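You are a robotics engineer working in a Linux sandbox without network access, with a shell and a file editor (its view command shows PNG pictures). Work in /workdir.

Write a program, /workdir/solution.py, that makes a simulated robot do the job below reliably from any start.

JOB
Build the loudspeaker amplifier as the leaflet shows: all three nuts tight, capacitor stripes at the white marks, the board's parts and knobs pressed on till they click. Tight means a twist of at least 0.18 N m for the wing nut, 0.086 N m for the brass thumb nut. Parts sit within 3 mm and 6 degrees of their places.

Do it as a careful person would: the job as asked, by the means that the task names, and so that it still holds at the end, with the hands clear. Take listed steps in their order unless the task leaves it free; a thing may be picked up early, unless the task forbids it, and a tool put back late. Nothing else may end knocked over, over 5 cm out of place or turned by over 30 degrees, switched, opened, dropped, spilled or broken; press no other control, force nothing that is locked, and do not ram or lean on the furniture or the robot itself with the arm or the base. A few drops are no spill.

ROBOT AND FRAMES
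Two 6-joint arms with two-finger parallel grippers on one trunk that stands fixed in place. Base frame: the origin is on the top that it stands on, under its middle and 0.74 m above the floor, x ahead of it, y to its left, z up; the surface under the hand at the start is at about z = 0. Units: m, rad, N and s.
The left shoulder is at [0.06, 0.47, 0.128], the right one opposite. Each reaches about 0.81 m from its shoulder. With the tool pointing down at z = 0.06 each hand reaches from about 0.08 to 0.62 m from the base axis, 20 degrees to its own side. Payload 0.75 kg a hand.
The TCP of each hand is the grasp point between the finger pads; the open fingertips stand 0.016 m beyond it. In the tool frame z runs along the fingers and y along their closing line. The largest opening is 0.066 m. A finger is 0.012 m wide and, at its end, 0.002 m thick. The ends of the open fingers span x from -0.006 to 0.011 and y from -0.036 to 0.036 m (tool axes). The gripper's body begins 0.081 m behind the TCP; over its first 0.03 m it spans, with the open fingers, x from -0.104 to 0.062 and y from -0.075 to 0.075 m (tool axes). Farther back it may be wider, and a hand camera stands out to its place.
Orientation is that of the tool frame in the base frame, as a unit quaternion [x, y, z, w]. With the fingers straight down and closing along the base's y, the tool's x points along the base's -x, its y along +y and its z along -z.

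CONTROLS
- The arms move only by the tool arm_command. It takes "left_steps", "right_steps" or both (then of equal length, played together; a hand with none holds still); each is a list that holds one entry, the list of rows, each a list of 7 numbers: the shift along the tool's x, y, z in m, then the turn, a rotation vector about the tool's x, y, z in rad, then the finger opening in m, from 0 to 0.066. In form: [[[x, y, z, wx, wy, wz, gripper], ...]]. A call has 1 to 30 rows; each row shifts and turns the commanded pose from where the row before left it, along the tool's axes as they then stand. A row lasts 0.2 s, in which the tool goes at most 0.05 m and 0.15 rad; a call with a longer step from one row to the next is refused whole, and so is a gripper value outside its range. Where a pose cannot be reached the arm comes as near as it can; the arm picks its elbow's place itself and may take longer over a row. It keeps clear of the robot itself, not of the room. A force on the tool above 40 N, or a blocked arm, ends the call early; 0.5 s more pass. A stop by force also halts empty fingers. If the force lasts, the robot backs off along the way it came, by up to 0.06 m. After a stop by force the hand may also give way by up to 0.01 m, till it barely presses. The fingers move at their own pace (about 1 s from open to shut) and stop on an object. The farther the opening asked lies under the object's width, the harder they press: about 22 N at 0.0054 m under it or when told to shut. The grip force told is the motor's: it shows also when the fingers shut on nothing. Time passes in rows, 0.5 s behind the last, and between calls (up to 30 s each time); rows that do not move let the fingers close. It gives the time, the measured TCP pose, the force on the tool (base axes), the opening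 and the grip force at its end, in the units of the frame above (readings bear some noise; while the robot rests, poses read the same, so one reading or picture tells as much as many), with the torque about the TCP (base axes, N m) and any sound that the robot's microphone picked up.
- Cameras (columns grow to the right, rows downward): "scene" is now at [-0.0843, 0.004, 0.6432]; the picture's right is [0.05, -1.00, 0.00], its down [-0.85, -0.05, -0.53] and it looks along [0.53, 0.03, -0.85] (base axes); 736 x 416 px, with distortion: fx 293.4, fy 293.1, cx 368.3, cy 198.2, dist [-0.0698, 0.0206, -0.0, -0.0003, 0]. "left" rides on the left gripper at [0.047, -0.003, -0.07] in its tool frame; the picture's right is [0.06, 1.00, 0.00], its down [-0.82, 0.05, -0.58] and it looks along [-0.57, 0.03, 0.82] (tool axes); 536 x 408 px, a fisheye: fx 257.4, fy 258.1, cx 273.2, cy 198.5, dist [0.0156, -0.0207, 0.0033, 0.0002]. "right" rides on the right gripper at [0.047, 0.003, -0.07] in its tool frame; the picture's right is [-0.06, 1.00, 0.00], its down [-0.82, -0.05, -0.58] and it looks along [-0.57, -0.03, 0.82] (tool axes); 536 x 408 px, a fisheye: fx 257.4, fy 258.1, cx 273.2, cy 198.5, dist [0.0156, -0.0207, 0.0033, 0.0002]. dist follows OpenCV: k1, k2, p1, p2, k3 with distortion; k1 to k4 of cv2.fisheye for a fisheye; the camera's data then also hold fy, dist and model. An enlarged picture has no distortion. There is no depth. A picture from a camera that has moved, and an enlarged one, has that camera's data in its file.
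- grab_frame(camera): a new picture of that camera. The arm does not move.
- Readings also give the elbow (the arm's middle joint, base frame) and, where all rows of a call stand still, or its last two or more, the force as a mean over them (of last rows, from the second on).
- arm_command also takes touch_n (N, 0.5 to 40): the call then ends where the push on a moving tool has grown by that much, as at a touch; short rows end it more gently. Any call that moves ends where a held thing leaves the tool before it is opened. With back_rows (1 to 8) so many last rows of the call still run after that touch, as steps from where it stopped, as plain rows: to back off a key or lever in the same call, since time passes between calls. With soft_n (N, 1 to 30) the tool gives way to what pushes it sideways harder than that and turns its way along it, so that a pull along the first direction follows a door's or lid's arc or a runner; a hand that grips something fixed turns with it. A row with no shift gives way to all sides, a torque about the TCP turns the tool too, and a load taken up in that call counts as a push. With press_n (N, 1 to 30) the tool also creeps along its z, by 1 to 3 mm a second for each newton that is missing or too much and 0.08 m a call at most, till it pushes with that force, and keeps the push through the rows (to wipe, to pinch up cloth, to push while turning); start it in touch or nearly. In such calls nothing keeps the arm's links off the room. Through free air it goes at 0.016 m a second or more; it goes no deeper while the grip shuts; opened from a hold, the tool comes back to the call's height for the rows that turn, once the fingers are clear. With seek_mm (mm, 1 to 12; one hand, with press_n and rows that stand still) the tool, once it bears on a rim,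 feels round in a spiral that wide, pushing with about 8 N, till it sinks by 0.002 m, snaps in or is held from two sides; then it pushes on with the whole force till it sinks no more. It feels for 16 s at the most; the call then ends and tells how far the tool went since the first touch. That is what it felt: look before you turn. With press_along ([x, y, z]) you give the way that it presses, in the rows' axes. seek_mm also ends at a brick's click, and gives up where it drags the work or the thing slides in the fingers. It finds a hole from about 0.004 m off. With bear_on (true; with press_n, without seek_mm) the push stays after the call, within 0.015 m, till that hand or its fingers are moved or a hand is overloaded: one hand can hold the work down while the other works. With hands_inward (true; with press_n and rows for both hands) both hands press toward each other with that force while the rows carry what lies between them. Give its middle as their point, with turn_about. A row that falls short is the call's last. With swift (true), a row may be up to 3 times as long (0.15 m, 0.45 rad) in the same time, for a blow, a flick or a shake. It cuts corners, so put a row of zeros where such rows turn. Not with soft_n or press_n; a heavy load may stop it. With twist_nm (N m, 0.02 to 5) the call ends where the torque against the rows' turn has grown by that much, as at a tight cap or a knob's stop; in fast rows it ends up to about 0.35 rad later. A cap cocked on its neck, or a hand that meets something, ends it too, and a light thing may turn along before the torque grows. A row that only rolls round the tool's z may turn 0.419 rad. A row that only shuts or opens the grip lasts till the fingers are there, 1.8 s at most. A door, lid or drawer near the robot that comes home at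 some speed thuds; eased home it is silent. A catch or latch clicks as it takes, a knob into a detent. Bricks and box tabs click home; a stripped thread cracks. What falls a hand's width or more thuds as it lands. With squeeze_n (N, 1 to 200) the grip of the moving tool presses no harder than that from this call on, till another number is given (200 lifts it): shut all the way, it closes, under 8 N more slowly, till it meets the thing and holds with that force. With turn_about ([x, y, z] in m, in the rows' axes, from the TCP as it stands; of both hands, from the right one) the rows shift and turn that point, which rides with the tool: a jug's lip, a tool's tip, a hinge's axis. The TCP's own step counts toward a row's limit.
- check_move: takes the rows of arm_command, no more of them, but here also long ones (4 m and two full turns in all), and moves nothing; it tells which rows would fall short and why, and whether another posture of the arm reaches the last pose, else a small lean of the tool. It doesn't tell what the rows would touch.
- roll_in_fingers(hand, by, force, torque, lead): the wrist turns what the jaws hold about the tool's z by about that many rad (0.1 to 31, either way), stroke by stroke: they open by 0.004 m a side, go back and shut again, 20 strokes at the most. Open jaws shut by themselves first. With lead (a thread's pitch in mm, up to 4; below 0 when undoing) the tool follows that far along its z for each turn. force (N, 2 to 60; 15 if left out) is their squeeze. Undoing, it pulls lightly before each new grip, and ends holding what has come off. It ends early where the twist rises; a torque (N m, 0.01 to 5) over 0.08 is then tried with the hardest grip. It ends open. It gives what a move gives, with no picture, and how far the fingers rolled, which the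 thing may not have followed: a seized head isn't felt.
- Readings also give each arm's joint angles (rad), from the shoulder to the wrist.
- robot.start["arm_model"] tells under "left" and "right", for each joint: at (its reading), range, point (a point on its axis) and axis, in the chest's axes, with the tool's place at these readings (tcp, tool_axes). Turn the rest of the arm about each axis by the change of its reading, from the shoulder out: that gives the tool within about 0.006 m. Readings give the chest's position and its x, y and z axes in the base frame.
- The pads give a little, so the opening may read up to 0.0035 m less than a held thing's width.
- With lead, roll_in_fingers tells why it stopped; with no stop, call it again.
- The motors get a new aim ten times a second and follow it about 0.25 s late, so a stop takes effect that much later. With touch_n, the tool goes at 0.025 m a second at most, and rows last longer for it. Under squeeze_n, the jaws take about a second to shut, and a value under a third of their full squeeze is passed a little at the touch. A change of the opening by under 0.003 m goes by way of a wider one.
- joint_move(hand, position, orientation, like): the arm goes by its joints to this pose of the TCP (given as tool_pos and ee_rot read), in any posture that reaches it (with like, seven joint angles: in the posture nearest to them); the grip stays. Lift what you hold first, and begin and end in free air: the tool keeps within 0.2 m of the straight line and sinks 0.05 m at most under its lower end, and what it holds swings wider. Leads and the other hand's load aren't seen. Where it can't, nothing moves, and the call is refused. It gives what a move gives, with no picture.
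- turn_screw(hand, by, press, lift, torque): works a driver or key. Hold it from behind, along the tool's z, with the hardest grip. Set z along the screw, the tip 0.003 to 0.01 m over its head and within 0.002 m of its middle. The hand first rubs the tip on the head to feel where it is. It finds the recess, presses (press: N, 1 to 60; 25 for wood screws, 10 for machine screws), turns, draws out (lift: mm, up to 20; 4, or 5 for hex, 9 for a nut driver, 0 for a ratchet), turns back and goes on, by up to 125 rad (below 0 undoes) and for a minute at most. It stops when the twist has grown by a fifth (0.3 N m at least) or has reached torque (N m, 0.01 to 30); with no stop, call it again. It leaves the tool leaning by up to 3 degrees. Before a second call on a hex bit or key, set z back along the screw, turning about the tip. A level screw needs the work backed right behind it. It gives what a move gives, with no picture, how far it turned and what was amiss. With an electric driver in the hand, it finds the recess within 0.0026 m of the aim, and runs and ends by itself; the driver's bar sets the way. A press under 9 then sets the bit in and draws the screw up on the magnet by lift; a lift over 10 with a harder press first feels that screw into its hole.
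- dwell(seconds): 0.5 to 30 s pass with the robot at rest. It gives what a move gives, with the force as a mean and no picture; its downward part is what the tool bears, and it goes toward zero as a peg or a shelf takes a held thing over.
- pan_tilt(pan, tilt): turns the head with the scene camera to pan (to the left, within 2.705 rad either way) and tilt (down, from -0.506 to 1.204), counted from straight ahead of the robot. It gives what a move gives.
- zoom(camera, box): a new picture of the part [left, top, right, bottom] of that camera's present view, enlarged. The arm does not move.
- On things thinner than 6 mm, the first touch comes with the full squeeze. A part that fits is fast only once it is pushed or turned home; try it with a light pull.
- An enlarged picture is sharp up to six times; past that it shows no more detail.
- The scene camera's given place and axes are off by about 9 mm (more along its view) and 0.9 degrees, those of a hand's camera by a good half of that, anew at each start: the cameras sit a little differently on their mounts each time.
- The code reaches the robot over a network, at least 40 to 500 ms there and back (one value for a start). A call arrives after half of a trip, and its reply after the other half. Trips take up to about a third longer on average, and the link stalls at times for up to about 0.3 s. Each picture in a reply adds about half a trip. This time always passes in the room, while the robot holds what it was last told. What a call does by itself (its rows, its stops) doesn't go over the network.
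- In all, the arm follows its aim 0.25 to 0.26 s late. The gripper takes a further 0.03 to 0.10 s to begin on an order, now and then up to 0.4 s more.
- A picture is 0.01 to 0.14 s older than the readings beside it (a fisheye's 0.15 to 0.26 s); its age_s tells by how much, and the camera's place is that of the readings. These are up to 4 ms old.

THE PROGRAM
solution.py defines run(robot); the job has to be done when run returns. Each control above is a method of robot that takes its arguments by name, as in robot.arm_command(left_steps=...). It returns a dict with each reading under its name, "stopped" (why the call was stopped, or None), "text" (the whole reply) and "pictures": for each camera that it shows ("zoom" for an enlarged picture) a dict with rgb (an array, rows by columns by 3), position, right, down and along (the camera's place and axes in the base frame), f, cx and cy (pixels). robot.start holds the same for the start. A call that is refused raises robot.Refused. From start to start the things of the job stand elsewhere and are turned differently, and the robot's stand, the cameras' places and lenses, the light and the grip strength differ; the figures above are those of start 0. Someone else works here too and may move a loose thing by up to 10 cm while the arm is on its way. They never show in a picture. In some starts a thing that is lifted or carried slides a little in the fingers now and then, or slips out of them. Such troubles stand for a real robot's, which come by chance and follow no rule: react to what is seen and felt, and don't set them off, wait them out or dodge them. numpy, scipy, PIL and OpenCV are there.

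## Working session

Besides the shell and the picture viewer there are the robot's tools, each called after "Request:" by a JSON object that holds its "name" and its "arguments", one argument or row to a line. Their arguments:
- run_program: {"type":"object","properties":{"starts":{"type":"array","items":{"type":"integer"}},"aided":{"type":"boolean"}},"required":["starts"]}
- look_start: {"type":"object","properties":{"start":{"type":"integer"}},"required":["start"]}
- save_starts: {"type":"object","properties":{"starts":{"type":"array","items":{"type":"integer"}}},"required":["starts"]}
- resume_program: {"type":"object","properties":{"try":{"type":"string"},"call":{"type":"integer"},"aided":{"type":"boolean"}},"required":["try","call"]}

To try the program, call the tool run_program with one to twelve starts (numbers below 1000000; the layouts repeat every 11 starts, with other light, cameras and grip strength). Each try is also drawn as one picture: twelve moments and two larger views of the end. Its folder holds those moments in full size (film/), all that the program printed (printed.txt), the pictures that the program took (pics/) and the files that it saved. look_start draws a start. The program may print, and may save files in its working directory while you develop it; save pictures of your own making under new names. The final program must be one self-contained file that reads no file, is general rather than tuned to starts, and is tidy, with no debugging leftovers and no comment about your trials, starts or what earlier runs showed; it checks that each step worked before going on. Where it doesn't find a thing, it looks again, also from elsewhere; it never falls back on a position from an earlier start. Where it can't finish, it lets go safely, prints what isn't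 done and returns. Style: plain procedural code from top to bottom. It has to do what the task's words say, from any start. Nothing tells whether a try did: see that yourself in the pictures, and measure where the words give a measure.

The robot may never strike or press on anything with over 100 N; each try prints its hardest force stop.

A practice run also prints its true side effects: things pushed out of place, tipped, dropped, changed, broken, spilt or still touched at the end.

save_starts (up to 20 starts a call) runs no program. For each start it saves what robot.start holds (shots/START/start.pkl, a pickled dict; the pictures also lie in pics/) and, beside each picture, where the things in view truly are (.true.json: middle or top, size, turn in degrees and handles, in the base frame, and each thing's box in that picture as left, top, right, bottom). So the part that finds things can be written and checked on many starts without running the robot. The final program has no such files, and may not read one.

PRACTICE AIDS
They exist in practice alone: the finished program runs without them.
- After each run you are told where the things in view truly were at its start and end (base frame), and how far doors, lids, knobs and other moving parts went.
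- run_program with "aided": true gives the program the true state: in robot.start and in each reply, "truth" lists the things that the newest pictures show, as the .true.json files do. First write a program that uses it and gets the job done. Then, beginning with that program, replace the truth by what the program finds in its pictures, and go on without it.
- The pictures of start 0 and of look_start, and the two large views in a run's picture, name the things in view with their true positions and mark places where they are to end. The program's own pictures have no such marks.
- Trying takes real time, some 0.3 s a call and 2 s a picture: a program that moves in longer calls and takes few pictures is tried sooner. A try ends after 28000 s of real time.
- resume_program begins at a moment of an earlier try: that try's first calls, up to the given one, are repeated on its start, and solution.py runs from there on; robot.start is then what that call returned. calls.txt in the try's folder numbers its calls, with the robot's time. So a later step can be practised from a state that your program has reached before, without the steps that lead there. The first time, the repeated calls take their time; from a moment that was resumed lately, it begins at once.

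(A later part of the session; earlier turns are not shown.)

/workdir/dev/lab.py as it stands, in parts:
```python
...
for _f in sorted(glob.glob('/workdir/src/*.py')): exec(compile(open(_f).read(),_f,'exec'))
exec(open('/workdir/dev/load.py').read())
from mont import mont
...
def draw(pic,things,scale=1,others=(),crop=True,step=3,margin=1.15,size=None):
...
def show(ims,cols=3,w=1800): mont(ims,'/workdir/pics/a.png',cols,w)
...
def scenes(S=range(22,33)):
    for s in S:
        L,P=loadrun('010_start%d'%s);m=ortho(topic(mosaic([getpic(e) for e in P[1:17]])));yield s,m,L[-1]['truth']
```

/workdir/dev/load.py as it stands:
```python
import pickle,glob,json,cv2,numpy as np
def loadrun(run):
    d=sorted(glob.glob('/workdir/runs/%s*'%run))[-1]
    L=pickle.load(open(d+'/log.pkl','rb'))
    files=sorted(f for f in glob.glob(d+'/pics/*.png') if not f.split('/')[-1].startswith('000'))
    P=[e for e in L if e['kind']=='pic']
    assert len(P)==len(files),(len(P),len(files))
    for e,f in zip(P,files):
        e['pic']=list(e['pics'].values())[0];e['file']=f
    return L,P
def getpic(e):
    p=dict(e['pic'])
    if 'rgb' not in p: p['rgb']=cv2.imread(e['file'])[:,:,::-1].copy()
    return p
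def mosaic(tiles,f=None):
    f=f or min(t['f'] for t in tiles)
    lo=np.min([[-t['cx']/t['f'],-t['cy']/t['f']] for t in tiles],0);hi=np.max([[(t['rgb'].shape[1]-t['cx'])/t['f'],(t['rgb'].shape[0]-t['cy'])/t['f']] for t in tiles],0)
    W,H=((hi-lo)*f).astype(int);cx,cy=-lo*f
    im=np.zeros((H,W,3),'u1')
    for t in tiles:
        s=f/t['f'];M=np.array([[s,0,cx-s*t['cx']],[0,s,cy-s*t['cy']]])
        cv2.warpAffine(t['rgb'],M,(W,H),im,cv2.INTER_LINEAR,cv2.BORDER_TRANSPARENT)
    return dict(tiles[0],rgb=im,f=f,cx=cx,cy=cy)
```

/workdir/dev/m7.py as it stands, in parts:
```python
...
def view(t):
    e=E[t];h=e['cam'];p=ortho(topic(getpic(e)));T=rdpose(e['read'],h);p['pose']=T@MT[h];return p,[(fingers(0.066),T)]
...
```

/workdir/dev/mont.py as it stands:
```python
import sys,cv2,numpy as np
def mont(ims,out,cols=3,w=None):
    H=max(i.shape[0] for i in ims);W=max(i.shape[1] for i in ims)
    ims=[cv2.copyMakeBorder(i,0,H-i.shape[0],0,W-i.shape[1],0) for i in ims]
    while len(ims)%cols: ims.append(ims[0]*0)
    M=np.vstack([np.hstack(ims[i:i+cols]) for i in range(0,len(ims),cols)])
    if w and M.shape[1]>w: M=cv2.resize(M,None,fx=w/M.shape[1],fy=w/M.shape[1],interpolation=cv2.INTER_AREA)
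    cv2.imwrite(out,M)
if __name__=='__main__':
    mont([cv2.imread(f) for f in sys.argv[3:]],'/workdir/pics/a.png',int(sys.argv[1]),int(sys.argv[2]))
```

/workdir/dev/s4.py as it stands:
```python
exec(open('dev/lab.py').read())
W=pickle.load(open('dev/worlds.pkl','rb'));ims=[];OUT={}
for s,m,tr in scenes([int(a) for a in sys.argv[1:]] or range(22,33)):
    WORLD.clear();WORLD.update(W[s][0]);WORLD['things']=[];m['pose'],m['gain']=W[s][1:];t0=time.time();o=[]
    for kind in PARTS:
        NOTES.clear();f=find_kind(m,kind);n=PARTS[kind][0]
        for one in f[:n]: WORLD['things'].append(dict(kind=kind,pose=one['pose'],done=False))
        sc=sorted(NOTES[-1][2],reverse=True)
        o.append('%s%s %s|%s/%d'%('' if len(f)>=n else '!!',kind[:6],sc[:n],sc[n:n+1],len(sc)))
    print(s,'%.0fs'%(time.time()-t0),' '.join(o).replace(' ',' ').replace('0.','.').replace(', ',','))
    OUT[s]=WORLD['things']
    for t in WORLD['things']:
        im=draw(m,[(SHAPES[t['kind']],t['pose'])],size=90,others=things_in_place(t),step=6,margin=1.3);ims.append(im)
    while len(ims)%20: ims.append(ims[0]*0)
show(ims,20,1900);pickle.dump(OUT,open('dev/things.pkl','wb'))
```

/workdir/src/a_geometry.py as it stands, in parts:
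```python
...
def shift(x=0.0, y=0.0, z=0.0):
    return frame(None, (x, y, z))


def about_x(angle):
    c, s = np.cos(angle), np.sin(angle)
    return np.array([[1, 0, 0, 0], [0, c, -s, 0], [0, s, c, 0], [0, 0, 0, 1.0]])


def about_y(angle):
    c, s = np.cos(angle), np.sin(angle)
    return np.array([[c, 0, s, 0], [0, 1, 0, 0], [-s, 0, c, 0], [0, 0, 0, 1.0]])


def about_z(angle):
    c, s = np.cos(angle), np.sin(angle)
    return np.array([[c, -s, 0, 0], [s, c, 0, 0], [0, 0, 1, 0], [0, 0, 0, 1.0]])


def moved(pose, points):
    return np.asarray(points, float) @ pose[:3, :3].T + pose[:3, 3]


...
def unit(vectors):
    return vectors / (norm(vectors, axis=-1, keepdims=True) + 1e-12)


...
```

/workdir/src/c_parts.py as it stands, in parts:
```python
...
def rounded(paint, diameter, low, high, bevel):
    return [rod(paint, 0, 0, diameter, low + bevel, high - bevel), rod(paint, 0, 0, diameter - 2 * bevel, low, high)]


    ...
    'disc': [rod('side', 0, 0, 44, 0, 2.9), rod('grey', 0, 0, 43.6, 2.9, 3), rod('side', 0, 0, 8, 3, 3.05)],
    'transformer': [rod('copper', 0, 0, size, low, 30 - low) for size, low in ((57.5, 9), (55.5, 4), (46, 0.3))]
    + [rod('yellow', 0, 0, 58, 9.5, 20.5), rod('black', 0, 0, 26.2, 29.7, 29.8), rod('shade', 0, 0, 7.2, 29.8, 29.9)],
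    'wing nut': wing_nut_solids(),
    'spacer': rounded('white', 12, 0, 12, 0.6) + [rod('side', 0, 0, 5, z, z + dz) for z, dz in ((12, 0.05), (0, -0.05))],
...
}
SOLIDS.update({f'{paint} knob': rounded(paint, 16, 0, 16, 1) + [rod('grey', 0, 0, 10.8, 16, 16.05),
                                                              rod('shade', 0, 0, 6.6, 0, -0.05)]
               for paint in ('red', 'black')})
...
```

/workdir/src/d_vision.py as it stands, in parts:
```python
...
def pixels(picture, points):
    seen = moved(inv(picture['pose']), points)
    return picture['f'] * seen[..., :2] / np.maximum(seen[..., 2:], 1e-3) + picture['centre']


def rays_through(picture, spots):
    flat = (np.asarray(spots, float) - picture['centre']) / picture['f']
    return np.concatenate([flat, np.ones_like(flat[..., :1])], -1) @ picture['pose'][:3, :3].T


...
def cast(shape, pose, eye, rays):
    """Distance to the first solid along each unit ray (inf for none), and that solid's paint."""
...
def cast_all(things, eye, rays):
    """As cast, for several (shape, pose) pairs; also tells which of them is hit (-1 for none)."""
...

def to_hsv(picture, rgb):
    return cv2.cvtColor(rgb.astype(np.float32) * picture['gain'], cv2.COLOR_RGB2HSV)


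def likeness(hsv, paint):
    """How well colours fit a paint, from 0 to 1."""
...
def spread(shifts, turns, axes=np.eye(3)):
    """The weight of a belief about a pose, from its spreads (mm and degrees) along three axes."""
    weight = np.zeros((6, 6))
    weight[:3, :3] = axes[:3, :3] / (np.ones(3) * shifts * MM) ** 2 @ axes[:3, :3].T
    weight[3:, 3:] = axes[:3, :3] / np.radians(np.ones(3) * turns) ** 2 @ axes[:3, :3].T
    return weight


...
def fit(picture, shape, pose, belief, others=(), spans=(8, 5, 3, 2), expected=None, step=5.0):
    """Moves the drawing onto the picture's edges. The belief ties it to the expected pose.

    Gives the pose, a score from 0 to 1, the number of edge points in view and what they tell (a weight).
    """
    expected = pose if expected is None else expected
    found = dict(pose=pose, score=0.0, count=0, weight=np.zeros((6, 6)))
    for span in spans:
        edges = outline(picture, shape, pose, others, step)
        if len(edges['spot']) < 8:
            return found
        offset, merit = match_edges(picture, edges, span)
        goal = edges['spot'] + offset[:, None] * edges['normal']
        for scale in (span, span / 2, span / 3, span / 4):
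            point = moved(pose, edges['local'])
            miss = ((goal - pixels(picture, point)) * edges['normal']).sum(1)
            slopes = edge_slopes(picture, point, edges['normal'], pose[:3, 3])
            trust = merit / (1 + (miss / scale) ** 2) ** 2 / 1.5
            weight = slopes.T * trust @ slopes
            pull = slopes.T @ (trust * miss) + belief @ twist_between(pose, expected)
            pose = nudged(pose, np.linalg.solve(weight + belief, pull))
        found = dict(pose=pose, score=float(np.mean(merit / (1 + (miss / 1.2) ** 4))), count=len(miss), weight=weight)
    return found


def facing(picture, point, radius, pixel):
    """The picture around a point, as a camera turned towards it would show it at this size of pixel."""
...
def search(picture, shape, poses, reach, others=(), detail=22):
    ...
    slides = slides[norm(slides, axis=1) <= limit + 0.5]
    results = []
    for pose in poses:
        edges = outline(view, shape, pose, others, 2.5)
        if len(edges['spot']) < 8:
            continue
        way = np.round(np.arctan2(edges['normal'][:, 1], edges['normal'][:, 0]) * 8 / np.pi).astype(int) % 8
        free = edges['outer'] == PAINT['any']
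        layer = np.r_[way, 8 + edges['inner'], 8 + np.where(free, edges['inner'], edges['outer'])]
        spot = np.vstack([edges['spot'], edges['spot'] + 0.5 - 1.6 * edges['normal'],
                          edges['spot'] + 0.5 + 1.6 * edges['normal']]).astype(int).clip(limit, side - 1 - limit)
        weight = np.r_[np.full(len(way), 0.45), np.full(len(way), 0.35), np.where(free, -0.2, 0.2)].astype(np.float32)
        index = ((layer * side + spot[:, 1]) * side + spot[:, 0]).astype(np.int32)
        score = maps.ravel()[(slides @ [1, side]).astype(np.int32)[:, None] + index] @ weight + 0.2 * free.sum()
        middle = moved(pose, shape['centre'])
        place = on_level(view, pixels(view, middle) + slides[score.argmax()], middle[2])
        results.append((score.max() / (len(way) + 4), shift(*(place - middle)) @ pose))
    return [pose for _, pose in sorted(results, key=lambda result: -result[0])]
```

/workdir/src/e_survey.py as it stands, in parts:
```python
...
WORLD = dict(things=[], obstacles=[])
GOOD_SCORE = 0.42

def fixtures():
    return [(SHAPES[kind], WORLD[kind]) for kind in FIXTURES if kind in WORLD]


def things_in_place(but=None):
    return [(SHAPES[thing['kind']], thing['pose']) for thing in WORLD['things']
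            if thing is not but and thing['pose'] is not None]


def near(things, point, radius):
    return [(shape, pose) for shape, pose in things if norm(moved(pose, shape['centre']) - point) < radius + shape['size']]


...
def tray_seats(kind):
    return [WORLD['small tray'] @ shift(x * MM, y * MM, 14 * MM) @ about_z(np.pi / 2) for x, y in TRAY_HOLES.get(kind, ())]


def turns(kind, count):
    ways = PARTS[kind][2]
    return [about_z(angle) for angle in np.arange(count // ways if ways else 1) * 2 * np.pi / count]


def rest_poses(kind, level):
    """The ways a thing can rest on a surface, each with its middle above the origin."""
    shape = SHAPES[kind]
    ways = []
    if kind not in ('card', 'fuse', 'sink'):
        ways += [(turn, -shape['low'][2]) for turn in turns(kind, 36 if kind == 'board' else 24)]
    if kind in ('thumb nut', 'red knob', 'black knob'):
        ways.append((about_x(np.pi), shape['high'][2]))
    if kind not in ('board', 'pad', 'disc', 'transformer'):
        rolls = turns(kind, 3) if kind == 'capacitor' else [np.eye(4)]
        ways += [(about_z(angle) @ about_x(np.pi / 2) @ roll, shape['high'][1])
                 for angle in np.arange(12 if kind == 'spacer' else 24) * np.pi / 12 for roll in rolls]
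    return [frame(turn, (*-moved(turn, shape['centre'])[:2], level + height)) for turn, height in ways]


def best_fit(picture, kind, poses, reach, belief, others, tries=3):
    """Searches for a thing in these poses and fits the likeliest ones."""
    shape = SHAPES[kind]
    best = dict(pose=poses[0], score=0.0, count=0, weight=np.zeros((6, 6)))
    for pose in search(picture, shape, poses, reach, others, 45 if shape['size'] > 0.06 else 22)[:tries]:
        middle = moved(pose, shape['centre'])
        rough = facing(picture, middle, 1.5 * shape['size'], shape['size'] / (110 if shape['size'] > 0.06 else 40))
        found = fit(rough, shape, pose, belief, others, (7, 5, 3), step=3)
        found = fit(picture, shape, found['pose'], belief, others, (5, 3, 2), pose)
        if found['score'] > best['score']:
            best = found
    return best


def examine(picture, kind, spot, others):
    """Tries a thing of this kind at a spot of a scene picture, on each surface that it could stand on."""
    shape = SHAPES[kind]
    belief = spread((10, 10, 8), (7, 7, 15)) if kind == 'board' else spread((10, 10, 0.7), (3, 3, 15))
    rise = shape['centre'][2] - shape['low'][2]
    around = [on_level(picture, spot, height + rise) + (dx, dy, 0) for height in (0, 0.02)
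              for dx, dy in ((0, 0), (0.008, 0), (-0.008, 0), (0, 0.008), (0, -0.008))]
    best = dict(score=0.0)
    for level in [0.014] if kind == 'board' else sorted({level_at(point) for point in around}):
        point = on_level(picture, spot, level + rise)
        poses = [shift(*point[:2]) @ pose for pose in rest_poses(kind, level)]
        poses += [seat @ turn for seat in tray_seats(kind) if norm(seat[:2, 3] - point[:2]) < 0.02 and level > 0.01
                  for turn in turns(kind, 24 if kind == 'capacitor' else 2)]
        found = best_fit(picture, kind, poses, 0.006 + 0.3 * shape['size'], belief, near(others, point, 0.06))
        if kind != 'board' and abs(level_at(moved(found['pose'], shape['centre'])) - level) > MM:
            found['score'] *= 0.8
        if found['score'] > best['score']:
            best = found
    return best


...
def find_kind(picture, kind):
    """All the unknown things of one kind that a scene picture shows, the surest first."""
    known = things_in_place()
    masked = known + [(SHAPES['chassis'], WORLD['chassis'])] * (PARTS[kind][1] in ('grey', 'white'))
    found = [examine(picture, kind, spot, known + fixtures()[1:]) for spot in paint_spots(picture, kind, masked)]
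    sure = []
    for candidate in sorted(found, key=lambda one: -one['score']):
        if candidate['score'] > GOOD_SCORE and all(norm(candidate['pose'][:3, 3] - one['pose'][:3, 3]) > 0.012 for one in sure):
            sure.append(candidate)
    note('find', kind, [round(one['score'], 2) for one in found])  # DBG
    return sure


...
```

View /workdir/pics/a.png

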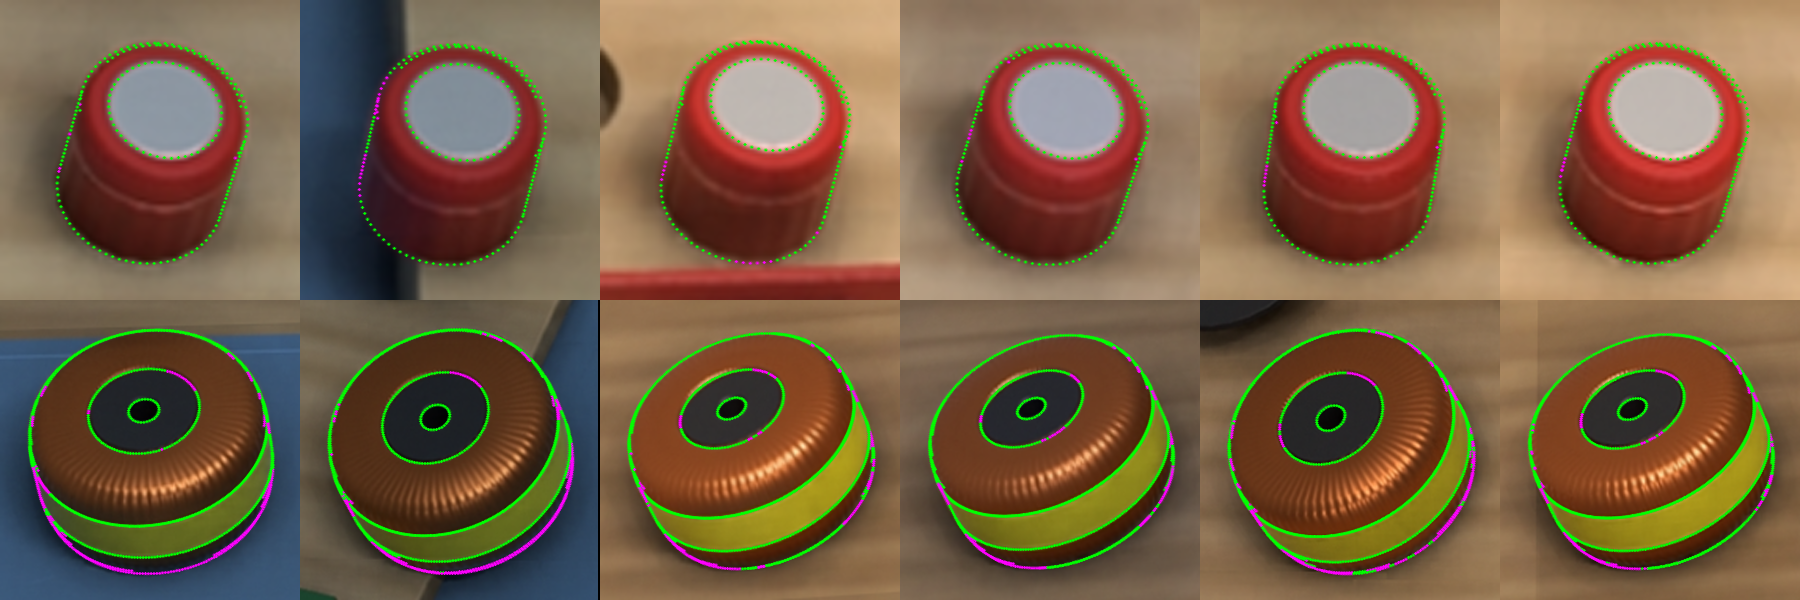

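```bash
cd /workdir && python3 - <<'EOF'
p='src/c_parts.py';s=open(p).read()
a=s.index("    'transformer': [rod('copper'");b=s.index("    'wing nut': wing_nut_solids")
s=s[:a]+"""    'transformer': [rod('copper', 0, 0, size, 21, top) for size, top in ((58.3, 21.6), (57.8, 24.5), (56.6, 27), (55, 28.8), (53, 29.8))]
    + [rod('side', 0, 0, size, low, 9.6) for size, low in ((57.8, 5.5), (56.6, 3), (53, 0))]
    + [rod('yellow', 0, 0, 58.5, 9.6, 21.5), rod('black', 0, 0, 27.2, 29.8, 29.9), rod('shade', 0, 0, 7.4, 29.9, 30)],
"""+s[b:]
s=s.replace("rounded(paint, 16, 0, 16, 1) + [rod('grey', 0, 0, 10.8, 16, 16.05),\n                                                              rod('shade', 0, 0, 6.6, 0, -0.05)]",
"[rod(paint, 0, 0, 17.7, 0, 15.25), rod(paint, 0, 0, 16.2, 15.25, 16),\n                                 rod('grey', 0, 0, 11.9, 16, 16.05), rod('shade', 0, 0, 6.6, 0, -0.05)]")
open(p,'w').write(s)
p='src/d_vision.py';s=open(p).read()
s=s.replace('''def to_hsv(''','''def faces(picture, shape, pose, others=()):
    """Pixels spread over the thing with the paints to expect there, and the share of it that is in view."""
    eye = picture['pose'][:3, 3]
    corners = pixels(picture, moved(pose, np.where(np.indices((2, 2, 2)).reshape(3, -1).T, shape['low'], shape['high'])))
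    spot = np.stack(np.meshgrid(*np.linspace(corners.min(0), corners.max(0), 17).T), -1).reshape(-1, 2)
    rays = unit(rays_through(picture, spot))
    distance, paint = cast(shape, pose, eye, rays)
    seen = (distance < cast_all(others, eye, rays)[0]) & (spot > 1).all(1) & (spot < np.array(picture['rgb'].shape[1::-1]) - 2).all(1)
    return spot[seen], paint[seen], seen.sum() / max(np.isfinite(distance).sum(), 1)


def to_hsv(''')
s=s.replace('''        found = dict(pose=pose, score=float(np.mean(merit / (1 + (miss / 1.2) ** 4))), count=len(miss), weight=weight)
    return found
''','''        found.update(pose=pose, score=float(np.mean(merit / (1 + (miss / 1.2) ** 4))), count=len(miss), weight=weight)
    spot, paint, found['share'] = faces(picture, shape, pose, others)
    if len(spot):
        columns, rows = np.round(spot).astype(int).T
        found['score'] *= float(likeness(to_hsv(picture, picture['rgb'][None, rows, columns])[0], paint).mean())
    return found
''')
s=s.replace("found = dict(pose=pose, score=0.0, count=0, weight=np.zeros((6, 6)))","found = dict(pose=pose, score=0.0, count=0, share=0.0, weight=np.zeros((6, 6)))")
s=s.replace("""    Gives the pose, a score from 0 to 1, the number of edge points in view and what they tell (a weight).""","""    Gives the pose, a score from 0 to 1, how much is in view (edge points, share) and what that tells (a weight).""")
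a=s.index("        layer = np.r_[way");b=s.index("        middle = moved(pose, shape['centre'])\n        place")
s=s[:a]+'''        inside, paint, _ = faces(view, shape, pose, others)
        layer = np.r_[way, 8 + edges['inner'], 8 + np.where(free, edges['inner'], edges['outer']), 8 + paint]
        spot = np.vstack([edges['spot'], edges['spot'] + 0.5 - 1.6 * edges['normal'],
                          edges['spot'] + 0.5 + 1.6 * edges['normal'], inside + 0.5]).astype(int).clip(limit, side - 1 - limit)
        weight = np.r_[np.r_[np.full(len(way), 0.45), np.full(len(way), 0.25), np.where(free, -0.2, 0.2)] / (len(way) + 4),
                       np.full(len(paint), 0.5) / (len(paint) + 2)].astype(np.float32)
        index = ((layer * side + spot[:, 1]) * side + spot[:, 0]).astype(np.int32)
        score = maps.ravel()[(slides @ [1, side]).astype(np.int32)[:, None] + index] @ weight + 0.2 * free.mean()
'''+s[b:]
s=s.replace("results.append((score.max() / (len(way) + 4), shift","results.append((score.max(), shift")
open(p,'w').write(s)
p='src/e_survey.py';s=open(p).read()
s=s.replace("best = dict(pose=poses[0], score=0.0, count=0, weight=np.zeros((6, 6)))","best = dict(pose=poses[0], score=0.0, count=0, share=0.0, weight=np.zeros((6, 6)))")
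s=s.replace("""            found['score'] *= 0.8
""","""            found['score'] *= 0.8
        found['score'] *= min(1.0, found['share'] / 0.6) ** 2
""")
open(p,'w').write(s)
p='dev/load.py';s=open(p).read()
s=s.replace("im=np.zeros((H,W,3),'u1')","im=np.zeros((H,W,3),'u1');im[:]=(150,120,90)")
open(p,'w').write(s)
EOF
python3 dev/s4.py
```

```text
22 26s board [.73]|[]/1 transf [.69]|[]/1 capaci [.67,.49]|[]/2 card [.61]|[.02]/2 fuse [.82]|[.07]/3 thumb  [.71,.67]|[]/2 red kn [.74]|[]/1 pad [.87]|[.08]/8 sink [.71]|[.12]/11 black  [.94,.94]|[.63]/13 disc [.73]|[.2]/5 spacer [.87,.76,.66,.46]|[.42]/7 wing n [.74]|[.29]/5
23 34s board [.65]|[]/1 transf [.74]|[np.float64(.0)]/3 !!capaci [.66,.37]|[]/2 card [.63]|[.02]/2 fuse [.68]|[.07]/2 thumb  [.74,.73]|[]/2 red kn [.68]|[]/1 pad [.8]|[np.float64(.11)]/11 sink [.48]|[.31]/16 black  [.94,.83]|[.57]/17 disc [.64]|[.21]/5 spacer [.68,.57,.53,.51]|[np.float64(.45)]/6 wing n [.78]|[.78]/7
24 29s board [.65]|[]/1 transf [.74]|[]/1 capaci [.63,.5]|[]/2 card [.58]|[]/1 fuse [.71]|[.05]/3 thumb  [.73,.72]|[]/2 red kn [.6]|[]/1 pad [.88]|[.09]/7 sink [.64]|[.13]/10 black  [.92,.89]|[.34]/12 disc [.72]|[.19]/7 spacer [.76,.63,.57,.55]|[.38]/7 wing n [.69]|[.35]/5
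25 34s board [.76]|[]/1 transf [.76]|[]/1 !!capaci [.3,.3]|[]/2 card [.7]|[.02]/2 fuse [.75]|[.08]/2 thumb  [.74,.7]|[]/2 red kn [.73]|[]/1 pad [.85]|[.12]/8 sink [.65]|[.06]/11 black  [.92,.91]|[.53]/17 disc [.68]|[.24]/8 spacer [.77,.71,.68,.66]|[np.float64(.56)]/9 wing n [.6]|[.4]/9
26 21s board [.72]|[]/1 transf [.7]|[]/1 capaci [.74,.63]|[]/2 card [.58]|[.02]/2 fuse [.67]|[.07]/3 thumb  [.78,.77]|[]/2 red kn [.72]|[]/1 pad [.86]|[.12]/8 sink [.52]|[.47]/9 black  [.92,.89]|[.4]/10 disc [.79]|[.16]/3 spacer [.81,.78,.75,.71]|[.53]/7 wing n [.75]|[.49]/9
27 44s !!board [.36]|[]/1 transf [.74]|[.02]/2 !!capaci [.53,.33]|[]/2 card [.57]|[.02]/2 fuse [.77]|[.3]/4 thumb  [.76,.72]|[.14]/3 red kn [.71]|[]/1 pad [.88]|[.12]/12 sink [.61]|[.32]/19 black  [.92,.9]|[.59]/20 disc [.75]|[.21]/8 spacer [.67,.63,.58,.54]|[np.float64(.39)]/11 wing n [.58]|[.39]/22
28 30s board [.69]|[]/1 transf [.76]|[]/1 capaci [.64,.47]|[]/2 card [.5]|[.02]/2 fuse [.68]|[.05]/3 thumb  [.81,.78]|[]/2 red kn [.73]|[]/1 pad [.84]|[.11]/9 sink [.7]|[.43]/15 black  [.93,.91]|[.55]/14 disc [.77]|[.18]/6 spacer [.82,.76,.6,.6]|[.27]/6 wing n [.53]|[.28]/5
29 30s board [.72]|[]/1 transf [.66]|[]/1 !!capaci [.45,.37]|[]/2 card [.43]|[.02]/2 fuse [.7]|[.04]/2 thumb  [.78,.71]|[]/2 red kn [.64]|[]/1 pad [.82]|[.09]/10 sink [.57]|[.23]/16 black  [.92,.92]|[.49]/17 disc [.68]|[.2]/7 spacer [.72,.69,.68,.46]|[.23]/8 wing n [.57]|[.24]/7
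30 29s board [.63]|[]/1 transf [.73]|[]/1 !!capaci [.65,.34]|[]/2 card [.54]|[np.float64(.05)]/2 fuse [.61]|[.05]/3 thumb  [.76,.67]|[]/2 red kn [.66]|[]/1 pad [.86]|[.11]/7 sink [.61]|[.42]/12 black  [.92,.72]|[.61]/15 disc [.75]|[.19]/7 spacer [.64,.48,.48,.44]|[.24]/7 wing n [.74]|[.31]/6
31 30s board [.68]|[]/1 transf [.74]|[]/1 !!capaci [.34,.33]|[]/2 card [.6]|[.01]/2 fuse [.74]|[.05]/3 thumb  [.72,.69]|[]/2 red kn [.71]|[]/1 pad [.57]|[.14]/9 sink [.72]|[.07]/11 black  [.9,.88]|[.58]/14 disc [.56]|[.19]/7 spacer [.75,.67,.61,.51]|[np.float64(.37)]/9 wing n [.56]|[.31]/7
32 34s board [.76]|[]/1 transf [.71]|[]/1 !!capaci [.33,.28]|[]/2 card [.51]|[.02]/2 fuse [.6]|[]/1 thumb  [.72,.63]|[]/2 red kn [.69]|[]/1 pad [.83]|[.11]/7 sink [.53]|[.5]/17 black  [.92,.91]|[.51]/19 disc [.73]|[.17]/9 spacer [.74,.71,.7,.66]|[np.float64(.52)]/8 !!wing n [.42]|[.39]/8
```

```bash
cd /workdir && cat > dev/s7.py <<'EOF'
exec(open('dev/lab.py').read())
W=pickle.load(open('dev/worlds.pkl','rb'));TH=pickle.load(open('dev/things.pkl','rb'));D={}
names=list(PAINTS)
for s,m,tr in scenes():
    WORLD.clear();WORLD.update(W[s][0]);m['pose'],m['gain']=W[s][1:];WORLD['things']=TH[s]
    for kind,T,oth in [(t['kind'],t['pose'],things_in_place(t)+fixtures()) for t in TH[s]]+[(k,WORLD[k],things_in_place()+[f for f in fixtures() if f[0] is not SHAPES[k]]) for k in FIXTURES]:
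        spot,paint,_=faces(m,SHAPES[kind],T,oth);c,r=np.round(spot).astype(int).T
        if len(c)==0: continue
        h=to_hsv(m,m['rgb'][None,r,c])[0]
        for p in set(paint): D.setdefault((names[p],kind),[]).append(h[paint==p])
for (p,k),v in sorted(D.items()):
    v=np.vstack(v)
    if len(v)<25 or p=='side': continue
    h=v[:,0].copy()
    if p=='red': h[h<180]+=360
    q=[8,30,70,92]
    print('%-7s%-12s n%4d like %.2f H%s S%s V%s'%(p,k,len(v),likeness(v,PAINT[p]).mean(),np.percentile(h,q).round().astype(int),np.percentile(v[:,1],q).round(2),np.percentile(v[:,2],q).round(2)))
EOF
python3 dev/s7.py
```

```text
black  black knob   n2632 like 0.94 H[ 15  27  33 298] S[0.03 0.11 0.36 0.44] V[0.1  0.14 0.2  0.28]
black  board        n  77 like 0.97 H[ 20 108 253 341] S[0.01 0.03 0.14 0.4 ] V[0.06 0.11 0.18 0.21]
black  chassis      n  54 like 0.94 H[154 207 227 249] S[0.01 0.05 0.19 0.47] V[0.07 0.09 0.2  0.27]
black  pad          n1704 like 1.00 H[  3  31 280 346] S[0.01 0.03 0.05 0.1 ] V[0.13 0.15 0.16 0.17]
black  sink         n1600 like 0.94 H[  5  28 208 317] S[0.02 0.05 0.23 0.44] V[0.02 0.08 0.19 0.29]
black  transformer  n 224 like 0.95 H[  0  19 298 343] S[0.02 0.03 0.05 0.4 ] V[0.15 0.16 0.18 0.2 ]
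blue   capacitor    n1219 like 0.84 H[216 219 222 225] S[0.2  0.64 0.75 0.81] V[0.31 0.38 0.54 0.65]
brass  thumb nut    n3146 like 0.92 H[33 38 41 43] S[0.63 0.73 0.77 0.84] V[0.42 0.55 0.67 1.  ]
copper transformer  n 989 like 0.98 H[20 21 22 24] S[0.65 0.74 0.77 0.83] V[0.34 0.42 0.5  0.63]
green  board        n1193 like 0.90 H[120 134 136 139] S[0.36 0.49 0.55 0.66] V[0.25 0.3  0.34 0.41]
grey   black knob   n 895 like 1.00 H[30 34 40 50] S[0.03 0.04 0.06 0.08] V[0.63 0.68 0.73 0.77]
grey   board        n  38 like 0.98 H[ 24  57 126 147] S[0.01 0.01 0.07 0.12] V[0.48 0.63 0.71 0.78]
grey   capacitor    n 305 like 0.96 H[ 29  37  51 225] S[0.02 0.03 0.05 0.15] V[0.5  0.57 0.63 0.66]
grey   chassis      n1875 like 1.00 H[ 22  72 240 323] S[0.   0.01 0.01 0.02] V[0.49 0.53 0.59 0.63]
grey   disc         n1618 like 0.99 H[30 35 43 51] S[0.04 0.05 0.06 0.08] V[0.47 0.49 0.52 0.54]
grey   red knob     n 529 like 0.92 H[ 7 24 38 44] S[0.04 0.05 0.08 0.26] V[0.67 0.7  0.77 0.84]
grey   wing nut     n 185 like 0.99 H[27 32 41 52] S[0.03 0.04 0.06 0.09] V[0.45 0.64 0.7  0.77]
mat    mat          n 965 like 0.97 H[207 208 209 210] S[0.37 0.39 0.4  0.4 ] V[0.42 0.49 0.55 0.59]
metal  fuse         n 301 like 0.97 H[ 15  21  40 208] S[0.02 0.04 0.13 0.24] V[0.46 0.52 0.63 0.9 ]
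metal  sink         n  29 like 0.76 H[24 29 32 37] S[0.03 0.11 0.26 0.43] V[0.31 0.4  0.54 0.6 ]
orange board        n  58 like 0.95 H[29 30 32 34] S[0.72 0.78 0.85 0.87] V[0.33 0.46 0.8  0.89]
orange fuse         n1427 like 0.90 H[23 25 27 29] S[0.59 0.76 0.85 0.86] V[0.33 0.78 0.89 0.97]
red    card         n1205 like 0.78 H[364 367 369 375] S[0.59 0.74 0.77 0.85] V[0.27 0.34 0.43 0.53]
red    red knob     n1429 like 0.78 H[359 363 369 375] S[0.53 0.71 0.78 0.82] V[0.28 0.41 0.66 0.76]
shade  card         n 496 like 1.00 H[ 9 23 31 33] S[0.23 0.41 0.5  0.75] V[0.18 0.2  0.26 0.34]
shade  thumb nut    n 332 like 0.90 H[28 33 38 41] S[0.72 0.9  1.   1.  ] V[0.14 0.2  0.32 0.59]
shade  wing nut     n  82 like 1.00 H[ 24  28  37 208] S[0.03 0.13 0.29 0.38] V[0.13 0.18 0.25 0.28]
teal   board        n  48 like 0.99 H[157 160 162 164] S[0.47 0.52 0.62 0.75] V[0.18 0.26 0.37 0.43]
white  capacitor    n 113 like 0.66 H[ 29  52 215 223] S[0.02 0.04 0.16 0.61] V[0.35 0.48 0.62 0.85]
white  spacer       n6489 like 0.80 H[34 38 47 77] S[0.05 0.1  0.19 0.3 ] V[0.43 0.58 0.87 1.01]
wood   large tray   n1209 like 0.98 H[31 32 34 35] S[0.39 0.41 0.44 0.46] V[0.45 0.6  0.67 0.72]
wood   small tray   n2060 like 0.98 H[32 33 34 36] S[0.35 0.38 0.4  0.43] V[0.66 0.72 0.79 0.85]
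yellow transformer  n 295 like 0.91 H[44 51 54 58] S[0.61 0.75 0.83 0.84] V[0.41 0.49 0.58 0.66]
```

```bash
cd /workdir && python3 - <<'EOF'
p='src/b_shapes.py';s=open(p).read()
import re
for k,v in {'white':'(0, 360, 0.0, 0.25, 0.42, 2.0)','red':'(354, 373, 0.6, 1.0, 0.2, 2.0)','orange':'(21, 33, 0.68, 1.0, 0.3, 2.0)','copper':'(16, 26, 0.6, 1.0, 0.2, 2.0)','brass':'(34, 48, 0.62, 1.0, 0.2, 2.0)','yellow':'(47, 64, 0.55, 1.0, 0.25, 2.0)','green':'(118, 150, 0.3, 1.0, 0.12, 2.0)','teal':'(152, 185, 0.3, 1.0, 0.12, 2.0)','blue':'(217, 236, 0.58, 1.0, 0.15, 2.0)','mat':'(200, 213, 0.3, 0.55, 0.15, 2.0)','wood':'(27, 40, 0.28, 0.52, 0.2, 2.0)'}.items():
    s=re.sub(r"    '%s': \(.*\),"%k,"    '%s': %s,"%(k,v),s)
open(p,'w').write(s)
p='src/e_survey.py';s=open(p).read()
s=s.replace("GOOD_SCORE = 0.42","GOOD_SCORE = 0.3").replace("round(one['score'], 2) for one in found","round(float(one['score']), 2) for one in found")
open(p,'w').write(s)
p='dev/s4.py';s=open(p).read()
s=s.replace("others=things_in_place(t),","others=things_in_place(t)+fixtures(),")
open(p,'w').write(s)
EOF
python3 dev/s4.py >/dev/null; cat > dev/s5.py <<'EOF'
exec(open('dev/lab.py').read())
W=pickle.load(open('dev/worlds.pkl','rb'));TH=pickle.load(open('dev/things.pkl','rb'));ims=[]
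for s,m,tr in scenes():
    WORLD.clear();WORLD.update(W[s][0]);m['pose'],m['gain']=W[s][1:];WORLD['things']=TH[s]
    for t in TH[s]:
        if t['kind'] in sys.argv[1:]:
            o=things_in_place(t)+fixtures();r=fit(m,SHAPES[t['kind']],t['pose'],spread(.01,.01),o,(2,))
            im=draw(m,[(SHAPES[t['kind']],t['pose'])],size=230,step=3,margin=1.2,others=o);cv2.putText(im,'%d %.2f'%(s,r['score']),(3,14),0,.5,(0,255,255));ims.append(im)
show(ims,8,1900)
EOF
python3 dev/s5.py capacitor sink "wing nut"
```

```text
(no output)
```

View /workdir/pics/a.png

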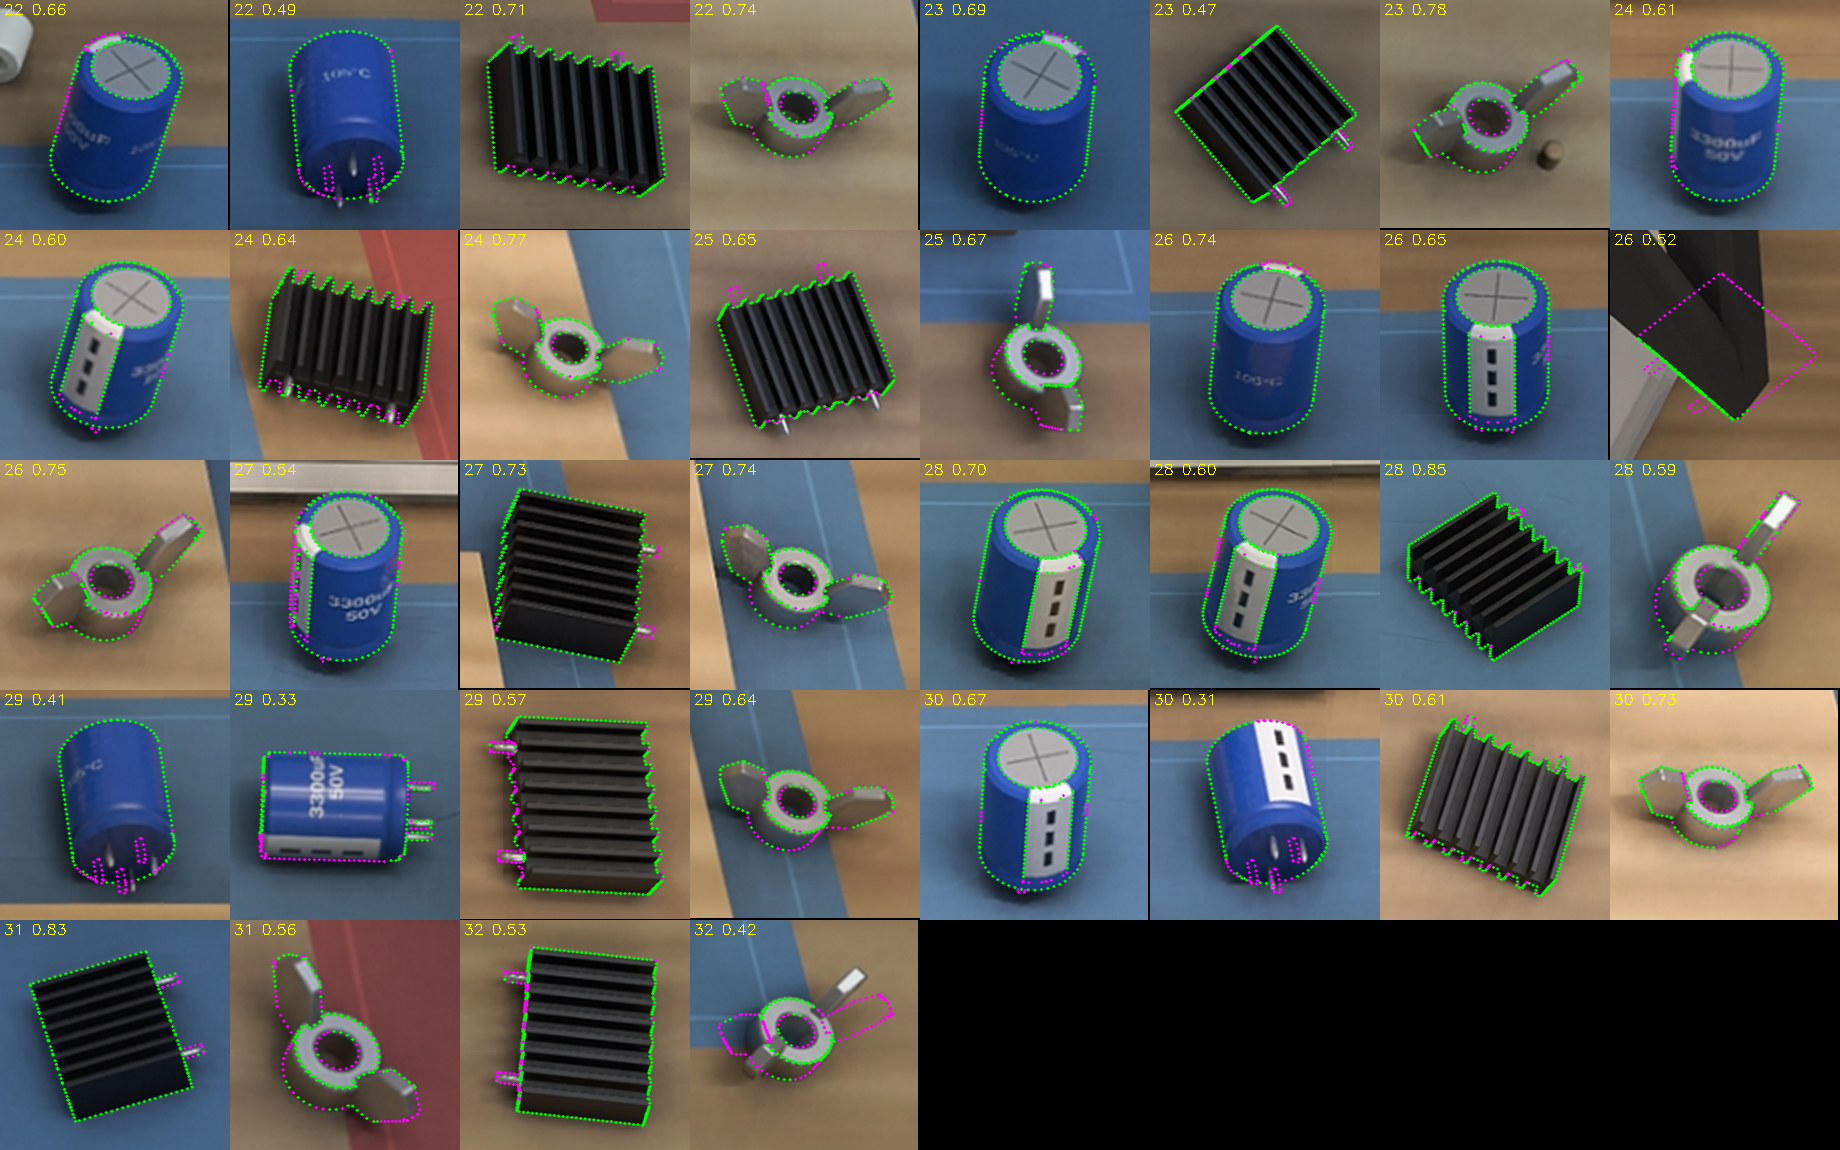

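```bash
cd /workdir && cat >> src/d_vision.py <<'EOF'


def likeliest(picture, shape, poses, others):
    """Of poses in which a thing fills the same room, the one whose paints fit the picture best."""
    view = facing(picture, moved(poses[0], shape['centre']), 1.2 * shape['size'], shape['size'] / 36)
    eye, hsv = view['pose'][:3, 3], to_hsv(view, view['rgb']).reshape(-1, 3)
    rays = unit(rays_through(view, np.indices(view['rgb'].shape[:2]).T.transpose(1, 0, 2).reshape(-1, 2)[:, ::-1]))
    hidden = cast_all(others, eye, rays)[0]
    scores = []
    for pose in poses:
        distance, paint = cast(shape, pose, eye, rays)
        seen = distance < hidden
        scores.append((likeness(hsv[seen], paint[seen]) - 0.4).sum())
    return poses[int(np.argmax(scores))]
EOF
python3 - <<'EOF'
p='/workdir/src/e_survey.py';s=open(p).read()
s=s.replace('''        if found['score'] > best['score']:
            best = found
    return best


def examine''','''        if found['score'] > best['score']:
            best = found
    if kind in ('capacitor', 'sink') and best['score'] > 0.1:
        ends = [np.eye(4)] + [shift(z=0.03) @ about_y(np.pi)] * int(best['pose'][2, 2] < 0.5)
        rolls = turns(kind, 36 if kind == 'capacitor' else 2)
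        pose = likeliest(picture, shape, [best['pose'] @ end @ roll for end in ends for roll in rolls], others)
        best = fit(picture, shape, pose, belief, others, (3, 2))
    return best


def examine''')
s=s.replace("""        rolls = turns(kind, 3) if kind == 'capacitor' else [np.eye(4)]
        ways += [(about_z(angle) @ about_x(np.pi / 2) @ roll, shape['high'][1])
                 for angle in np.arange(12 if kind == 'spacer' else 24) * np.pi / 12 for roll in rolls]""","""        ways += [(about_z(angle) @ about_x(np.pi / 2), shape['high'][1])
                 for angle in np.arange(12 if kind == 'spacer' else 24) * np.pi / 12]""")
s=s.replace("belief, near(others, point, 0.06))","belief, near(others, point, 0.06),\n                         6 if kind == 'wing nut' else 3)")
open(p,'w').write(s)
p='/workdir/src/d_vision.py';s=open(p).read()
s=s.replace("np.indices(view['rgb'].shape[:2]).T.transpose(1, 0, 2).reshape(-1, 2)[:, ::-1]","np.argwhere(np.ones(view['rgb'].shape[:2]))[:, ::-1]")
open(p,'w').write(s)
EOF
sed -i 's/^GOOD_SCORE = 0.3/GOOD_SCORE = 0.2/' src/e_survey.py; python3 dev/s4.py 25 29 30 32 | cut -c1-100;sed -i 's/in scenes():/in scenes(list(TH)):/' dev/s5.py; python3 dev/s5.py capacitor sink "wing nut"
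```

```text
25 24s board [.78]|[]/1 transf [.77]|[]/1 !!capaci []|[]/0 card [.77]|[.02]/2 fuse [.74]|[.06]/2 thu
29 28s board [.72]|[]/1 transf [.59]|[]/1 capaci [.53,.39]|[]/2 card [.64]|[.02]/2 fuse [.69]|[.03]/
30 24s board [.7]|[]/1 transf [.75]|[]/1 capaci [.67,.57]|[]/2 card [.73]|[.02]/2 fuse [.6]|[.04]/3 
32 27s board [.76]|[]/1 transf [.73]|[]/1 !!capaci []|[]/0 card [.69]|[.02]/2 fuse [.59]|[]/1 thumb 
```

```bash
cd /workdir && cat > dev/s8.py <<'EOF'
exec(open('dev/lab.py').read())
W=pickle.load(open('dev/worlds.pkl','rb'));ims=[]
for s,m,tr in scenes([23,25,31,32]):
    WORLD.clear();WORLD.update(W[s][0]);m['pose'],m['gain']=W[s][1:];T=tray_seats('capacitor')[0 if s!=23 else 1]
    spot,paint,_=faces(m,SHAPES['capacitor'],T,fixtures());c,r=np.round(spot).astype(int).T
    v=to_hsv(m,m['rgb'][None,r,c])[0][paint==PAINT['blue']];print(s,np.percentile(v,[15,30,50,70,85],axis=0).T.round(2).tolist())
    ims.append(draw(m,[(SHAPES['capacitor'],T)],size=300,others=fixtures(),margin=1.5))
show(ims,4)
EOF
python3 dev/s8.py
```

```text
23 [[221.15, 223.42, 228.68, 233.89, 238.4], [0.21, 0.3, 0.41, 0.52, 0.63], [0.25, 0.28, 0.33, 0.43, 0.54]]
25 [[222.13, 225.16, 233.1, 237.99, 245.76], [0.17, 0.29, 0.38, 0.46, 0.59], [0.28, 0.32, 0.36, 0.45, 0.6]]
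31 [[221.85, 224.71, 235.16, 243.69, 256.82], [0.14, 0.24, 0.32, 0.45, 0.63], [0.3, 0.32, 0.36, 0.53, 0.66]]
32 [[221.86, 224.07, 233.98, 239.58, 245.67], [0.19, 0.3, 0.35, 0.47, 0.61], [0.28, 0.29, 0.33, 0.45, 0.6]]
```

View /workdir/pics/a.png

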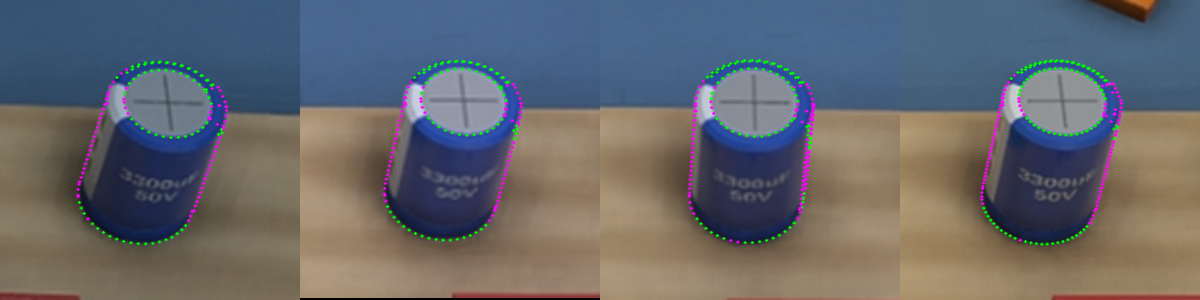

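```bash
cd /workdir && sed -i "s/'blue': (217, 236, 0.58, 1.0, 0.15, 2.0)/'blue': (218, 260, 0.25, 1.0, 0.15, 2.0)/" src/b_shapes.py; sed -i 's/^GOOD_SCORE = 0.2/GOOD_SCORE = 0.33/' src/e_survey.py; python3 dev/s4.py; python3 dev/s5.py capacitor sink "wing nut"
```

```text
22 23s board [.73]|[]/1 transf [.67]|[]/1 capaci [.81,.66]|[]/2 card [.76]|[.02]/2 fuse [.81]|[.05]/2 thumb  [.73,.69]|[]/2 red kn [.86]|[]/1 pad [.87]|[.08]/8 sink [.71]|[.12]/11 black  [.94,.94]|[.63]/13 disc [.73]|[.2]/5 spacer [.92,.85,.79,.66]|[.52]/7 wing n [.74]|[.36]/5
23 27s board [.67]|[]/1 transf [.71]|[]/1 capaci [.7,.66]|[]/2 card [.73]|[.02]/2 fuse [.67]|[.05]/2 thumb  [.77,.74]|[]/2 red kn [.74]|[]/1 pad [.81]|[.11]/11 sink [.47]|[.18]/15 black  [.94,.83]|[.57]/16 disc [.64]|[.21]/4 spacer [.8,.78,.7,.65]|[.3]/6 wing n [.78]|[.78]/5
24 24s board [.64]|[]/1 transf [.75]|[]/1 capaci [.78,.71]|[]/2 card [.74]|[]/1 fuse [.55]|[.04]/3 thumb  [.76,.76]|[]/2 red kn [.81]|[]/1 pad [.87]|[.09]/7 sink [.63]|[.11]/10 black  [.92,.89]|[.34]/12 disc [.72]|[.19]/7 spacer [.86,.76,.72,.7]|[.39]/15 wing n [.69]|[.35]/5
25 23s board [.78]|[]/1 transf [.77]|[]/1 capaci [.65,.59]|[]/2 card [.77]|[.02]/2 fuse [.74]|[.06]/2 thumb  [.78,.72]|[]/2 red kn [.86]|[]/1 pad [.85]|[.12]/8 sink [.61]|[.07]/11 black  [.92,.91]|[.53]/15 disc [.67]|[.24]/6 spacer [.88,.84,.81,.76]|[.25]/12 wing n [.6]|[.37]/6
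26 22s board [.73]|[]/1 transf [.62]|[]/1 capaci [.76,.67]|[]/2 card [.75]|[.02]/2 fuse [.66]|[.05]/3 thumb  [.82,.8]|[]/2 red kn [.84]|[]/1 pad [.86]|[.12]/8 sink [.52]|[.45]/9 black  [.92,.89]|[.4]/10 disc [.79]|[.16]/3 spacer [.9,.87,.85,.82]|[.54]/9 wing n [.75]|[.75]/9
27 27s board [.45]|[]/1 transf [.76]|[]/1 capaci [.7,.62]|[]/2 card [.74]|[.02]/2 fuse [.76]|[.03]/3 thumb  [.79,.75]|[]/2 red kn [.84]|[]/1 pad [.87]|[.12]/9 sink [.61]|[.32]/17 black  [.92,.9]|[.6]/16 disc [.74]|[.19]/6 spacer [.78,.75,.68,.67]|[.29]/11 wing n [.58]|[.32]/5
28 27s board [.7]|[]/1 transf [.74]|[]/1 capaci [.69,.68]|[]/2 card [.71]|[.03]/2 fuse [.68]|[.05]/3 thumb  [.81,.81]|[]/2 red kn [.81]|[]/1 pad [.84]|[.11]/9 sink [.7]|[.43]/15 black  [.93,.91]|[.55]/15 disc [.77]|[.18]/6 spacer [.89,.81,.7,.69]|[.32]/8 wing n [.54]|[.28]/5
29 29s board [.72]|[]/1 transf [.59]|[]/1 capaci [.63,.5]|[]/2 card [.64]|[.02]/2 fuse [.69]|[.03]/2 thumb  [.81,.74]|[]/2 red kn [.82]|[]/1 pad [.83]|[.09]/10 sink [.57]|[.23]/15 black  [.92,.92]|[.49]/16 disc [.68]|[.2]/7 spacer [.83,.81,.78,.61]|[.25]/14 wing n [.57]|[.25]/5
30 29s board [.7]|[]/1 transf [.75]|[]/1 capaci [.7,.63]|[]/2 card [.73]|[.02]/2 fuse [.6]|[.04]/3 thumb  [.8,.7]|[]/2 red kn [.65]|[]/1 pad [.85]|[.11]/7 sink [.61]|[.42]/12 black  [.92,.72]|[.61]/14 disc [.76]|[.19]/7 spacer [.77,.67,.62,.57]|[.25]/13 wing n [.72]|[.31]/5
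31 30s board [.68]|[]/1 transf [.75]|[]/1 capaci [.58,.56]|[]/2 card [.76]|[.02]/2 fuse [.72]|[.04]/3 thumb  [.76,.74]|[]/2 red kn [.85]|[]/1 pad [.57]|[.14]/9 sink [.71]|[.07]/11 black  [.9,.88]|[.58]/12 disc [.56]|[.19]/5 spacer [.83,.71,.71,.62]|[.28]/13 wing n [.56]|[.26]/4
32 30s board [.76]|[]/1 transf [.73]|[]/1 capaci [.59,.55]|[]/2 card [.69]|[.02]/2 fuse [.59]|[]/1 thumb  [.71,.65]|[]/2 red kn [.82]|[]/1 pad [.83]|[.11]/7 sink [.55]|[.5]/15 black  [.92,.91]|[.51]/17 disc [.73]|[.17]/7 spacer [.87,.82,.81,.76]|[.29]/9 wing n [.55]|[.29]/5
```

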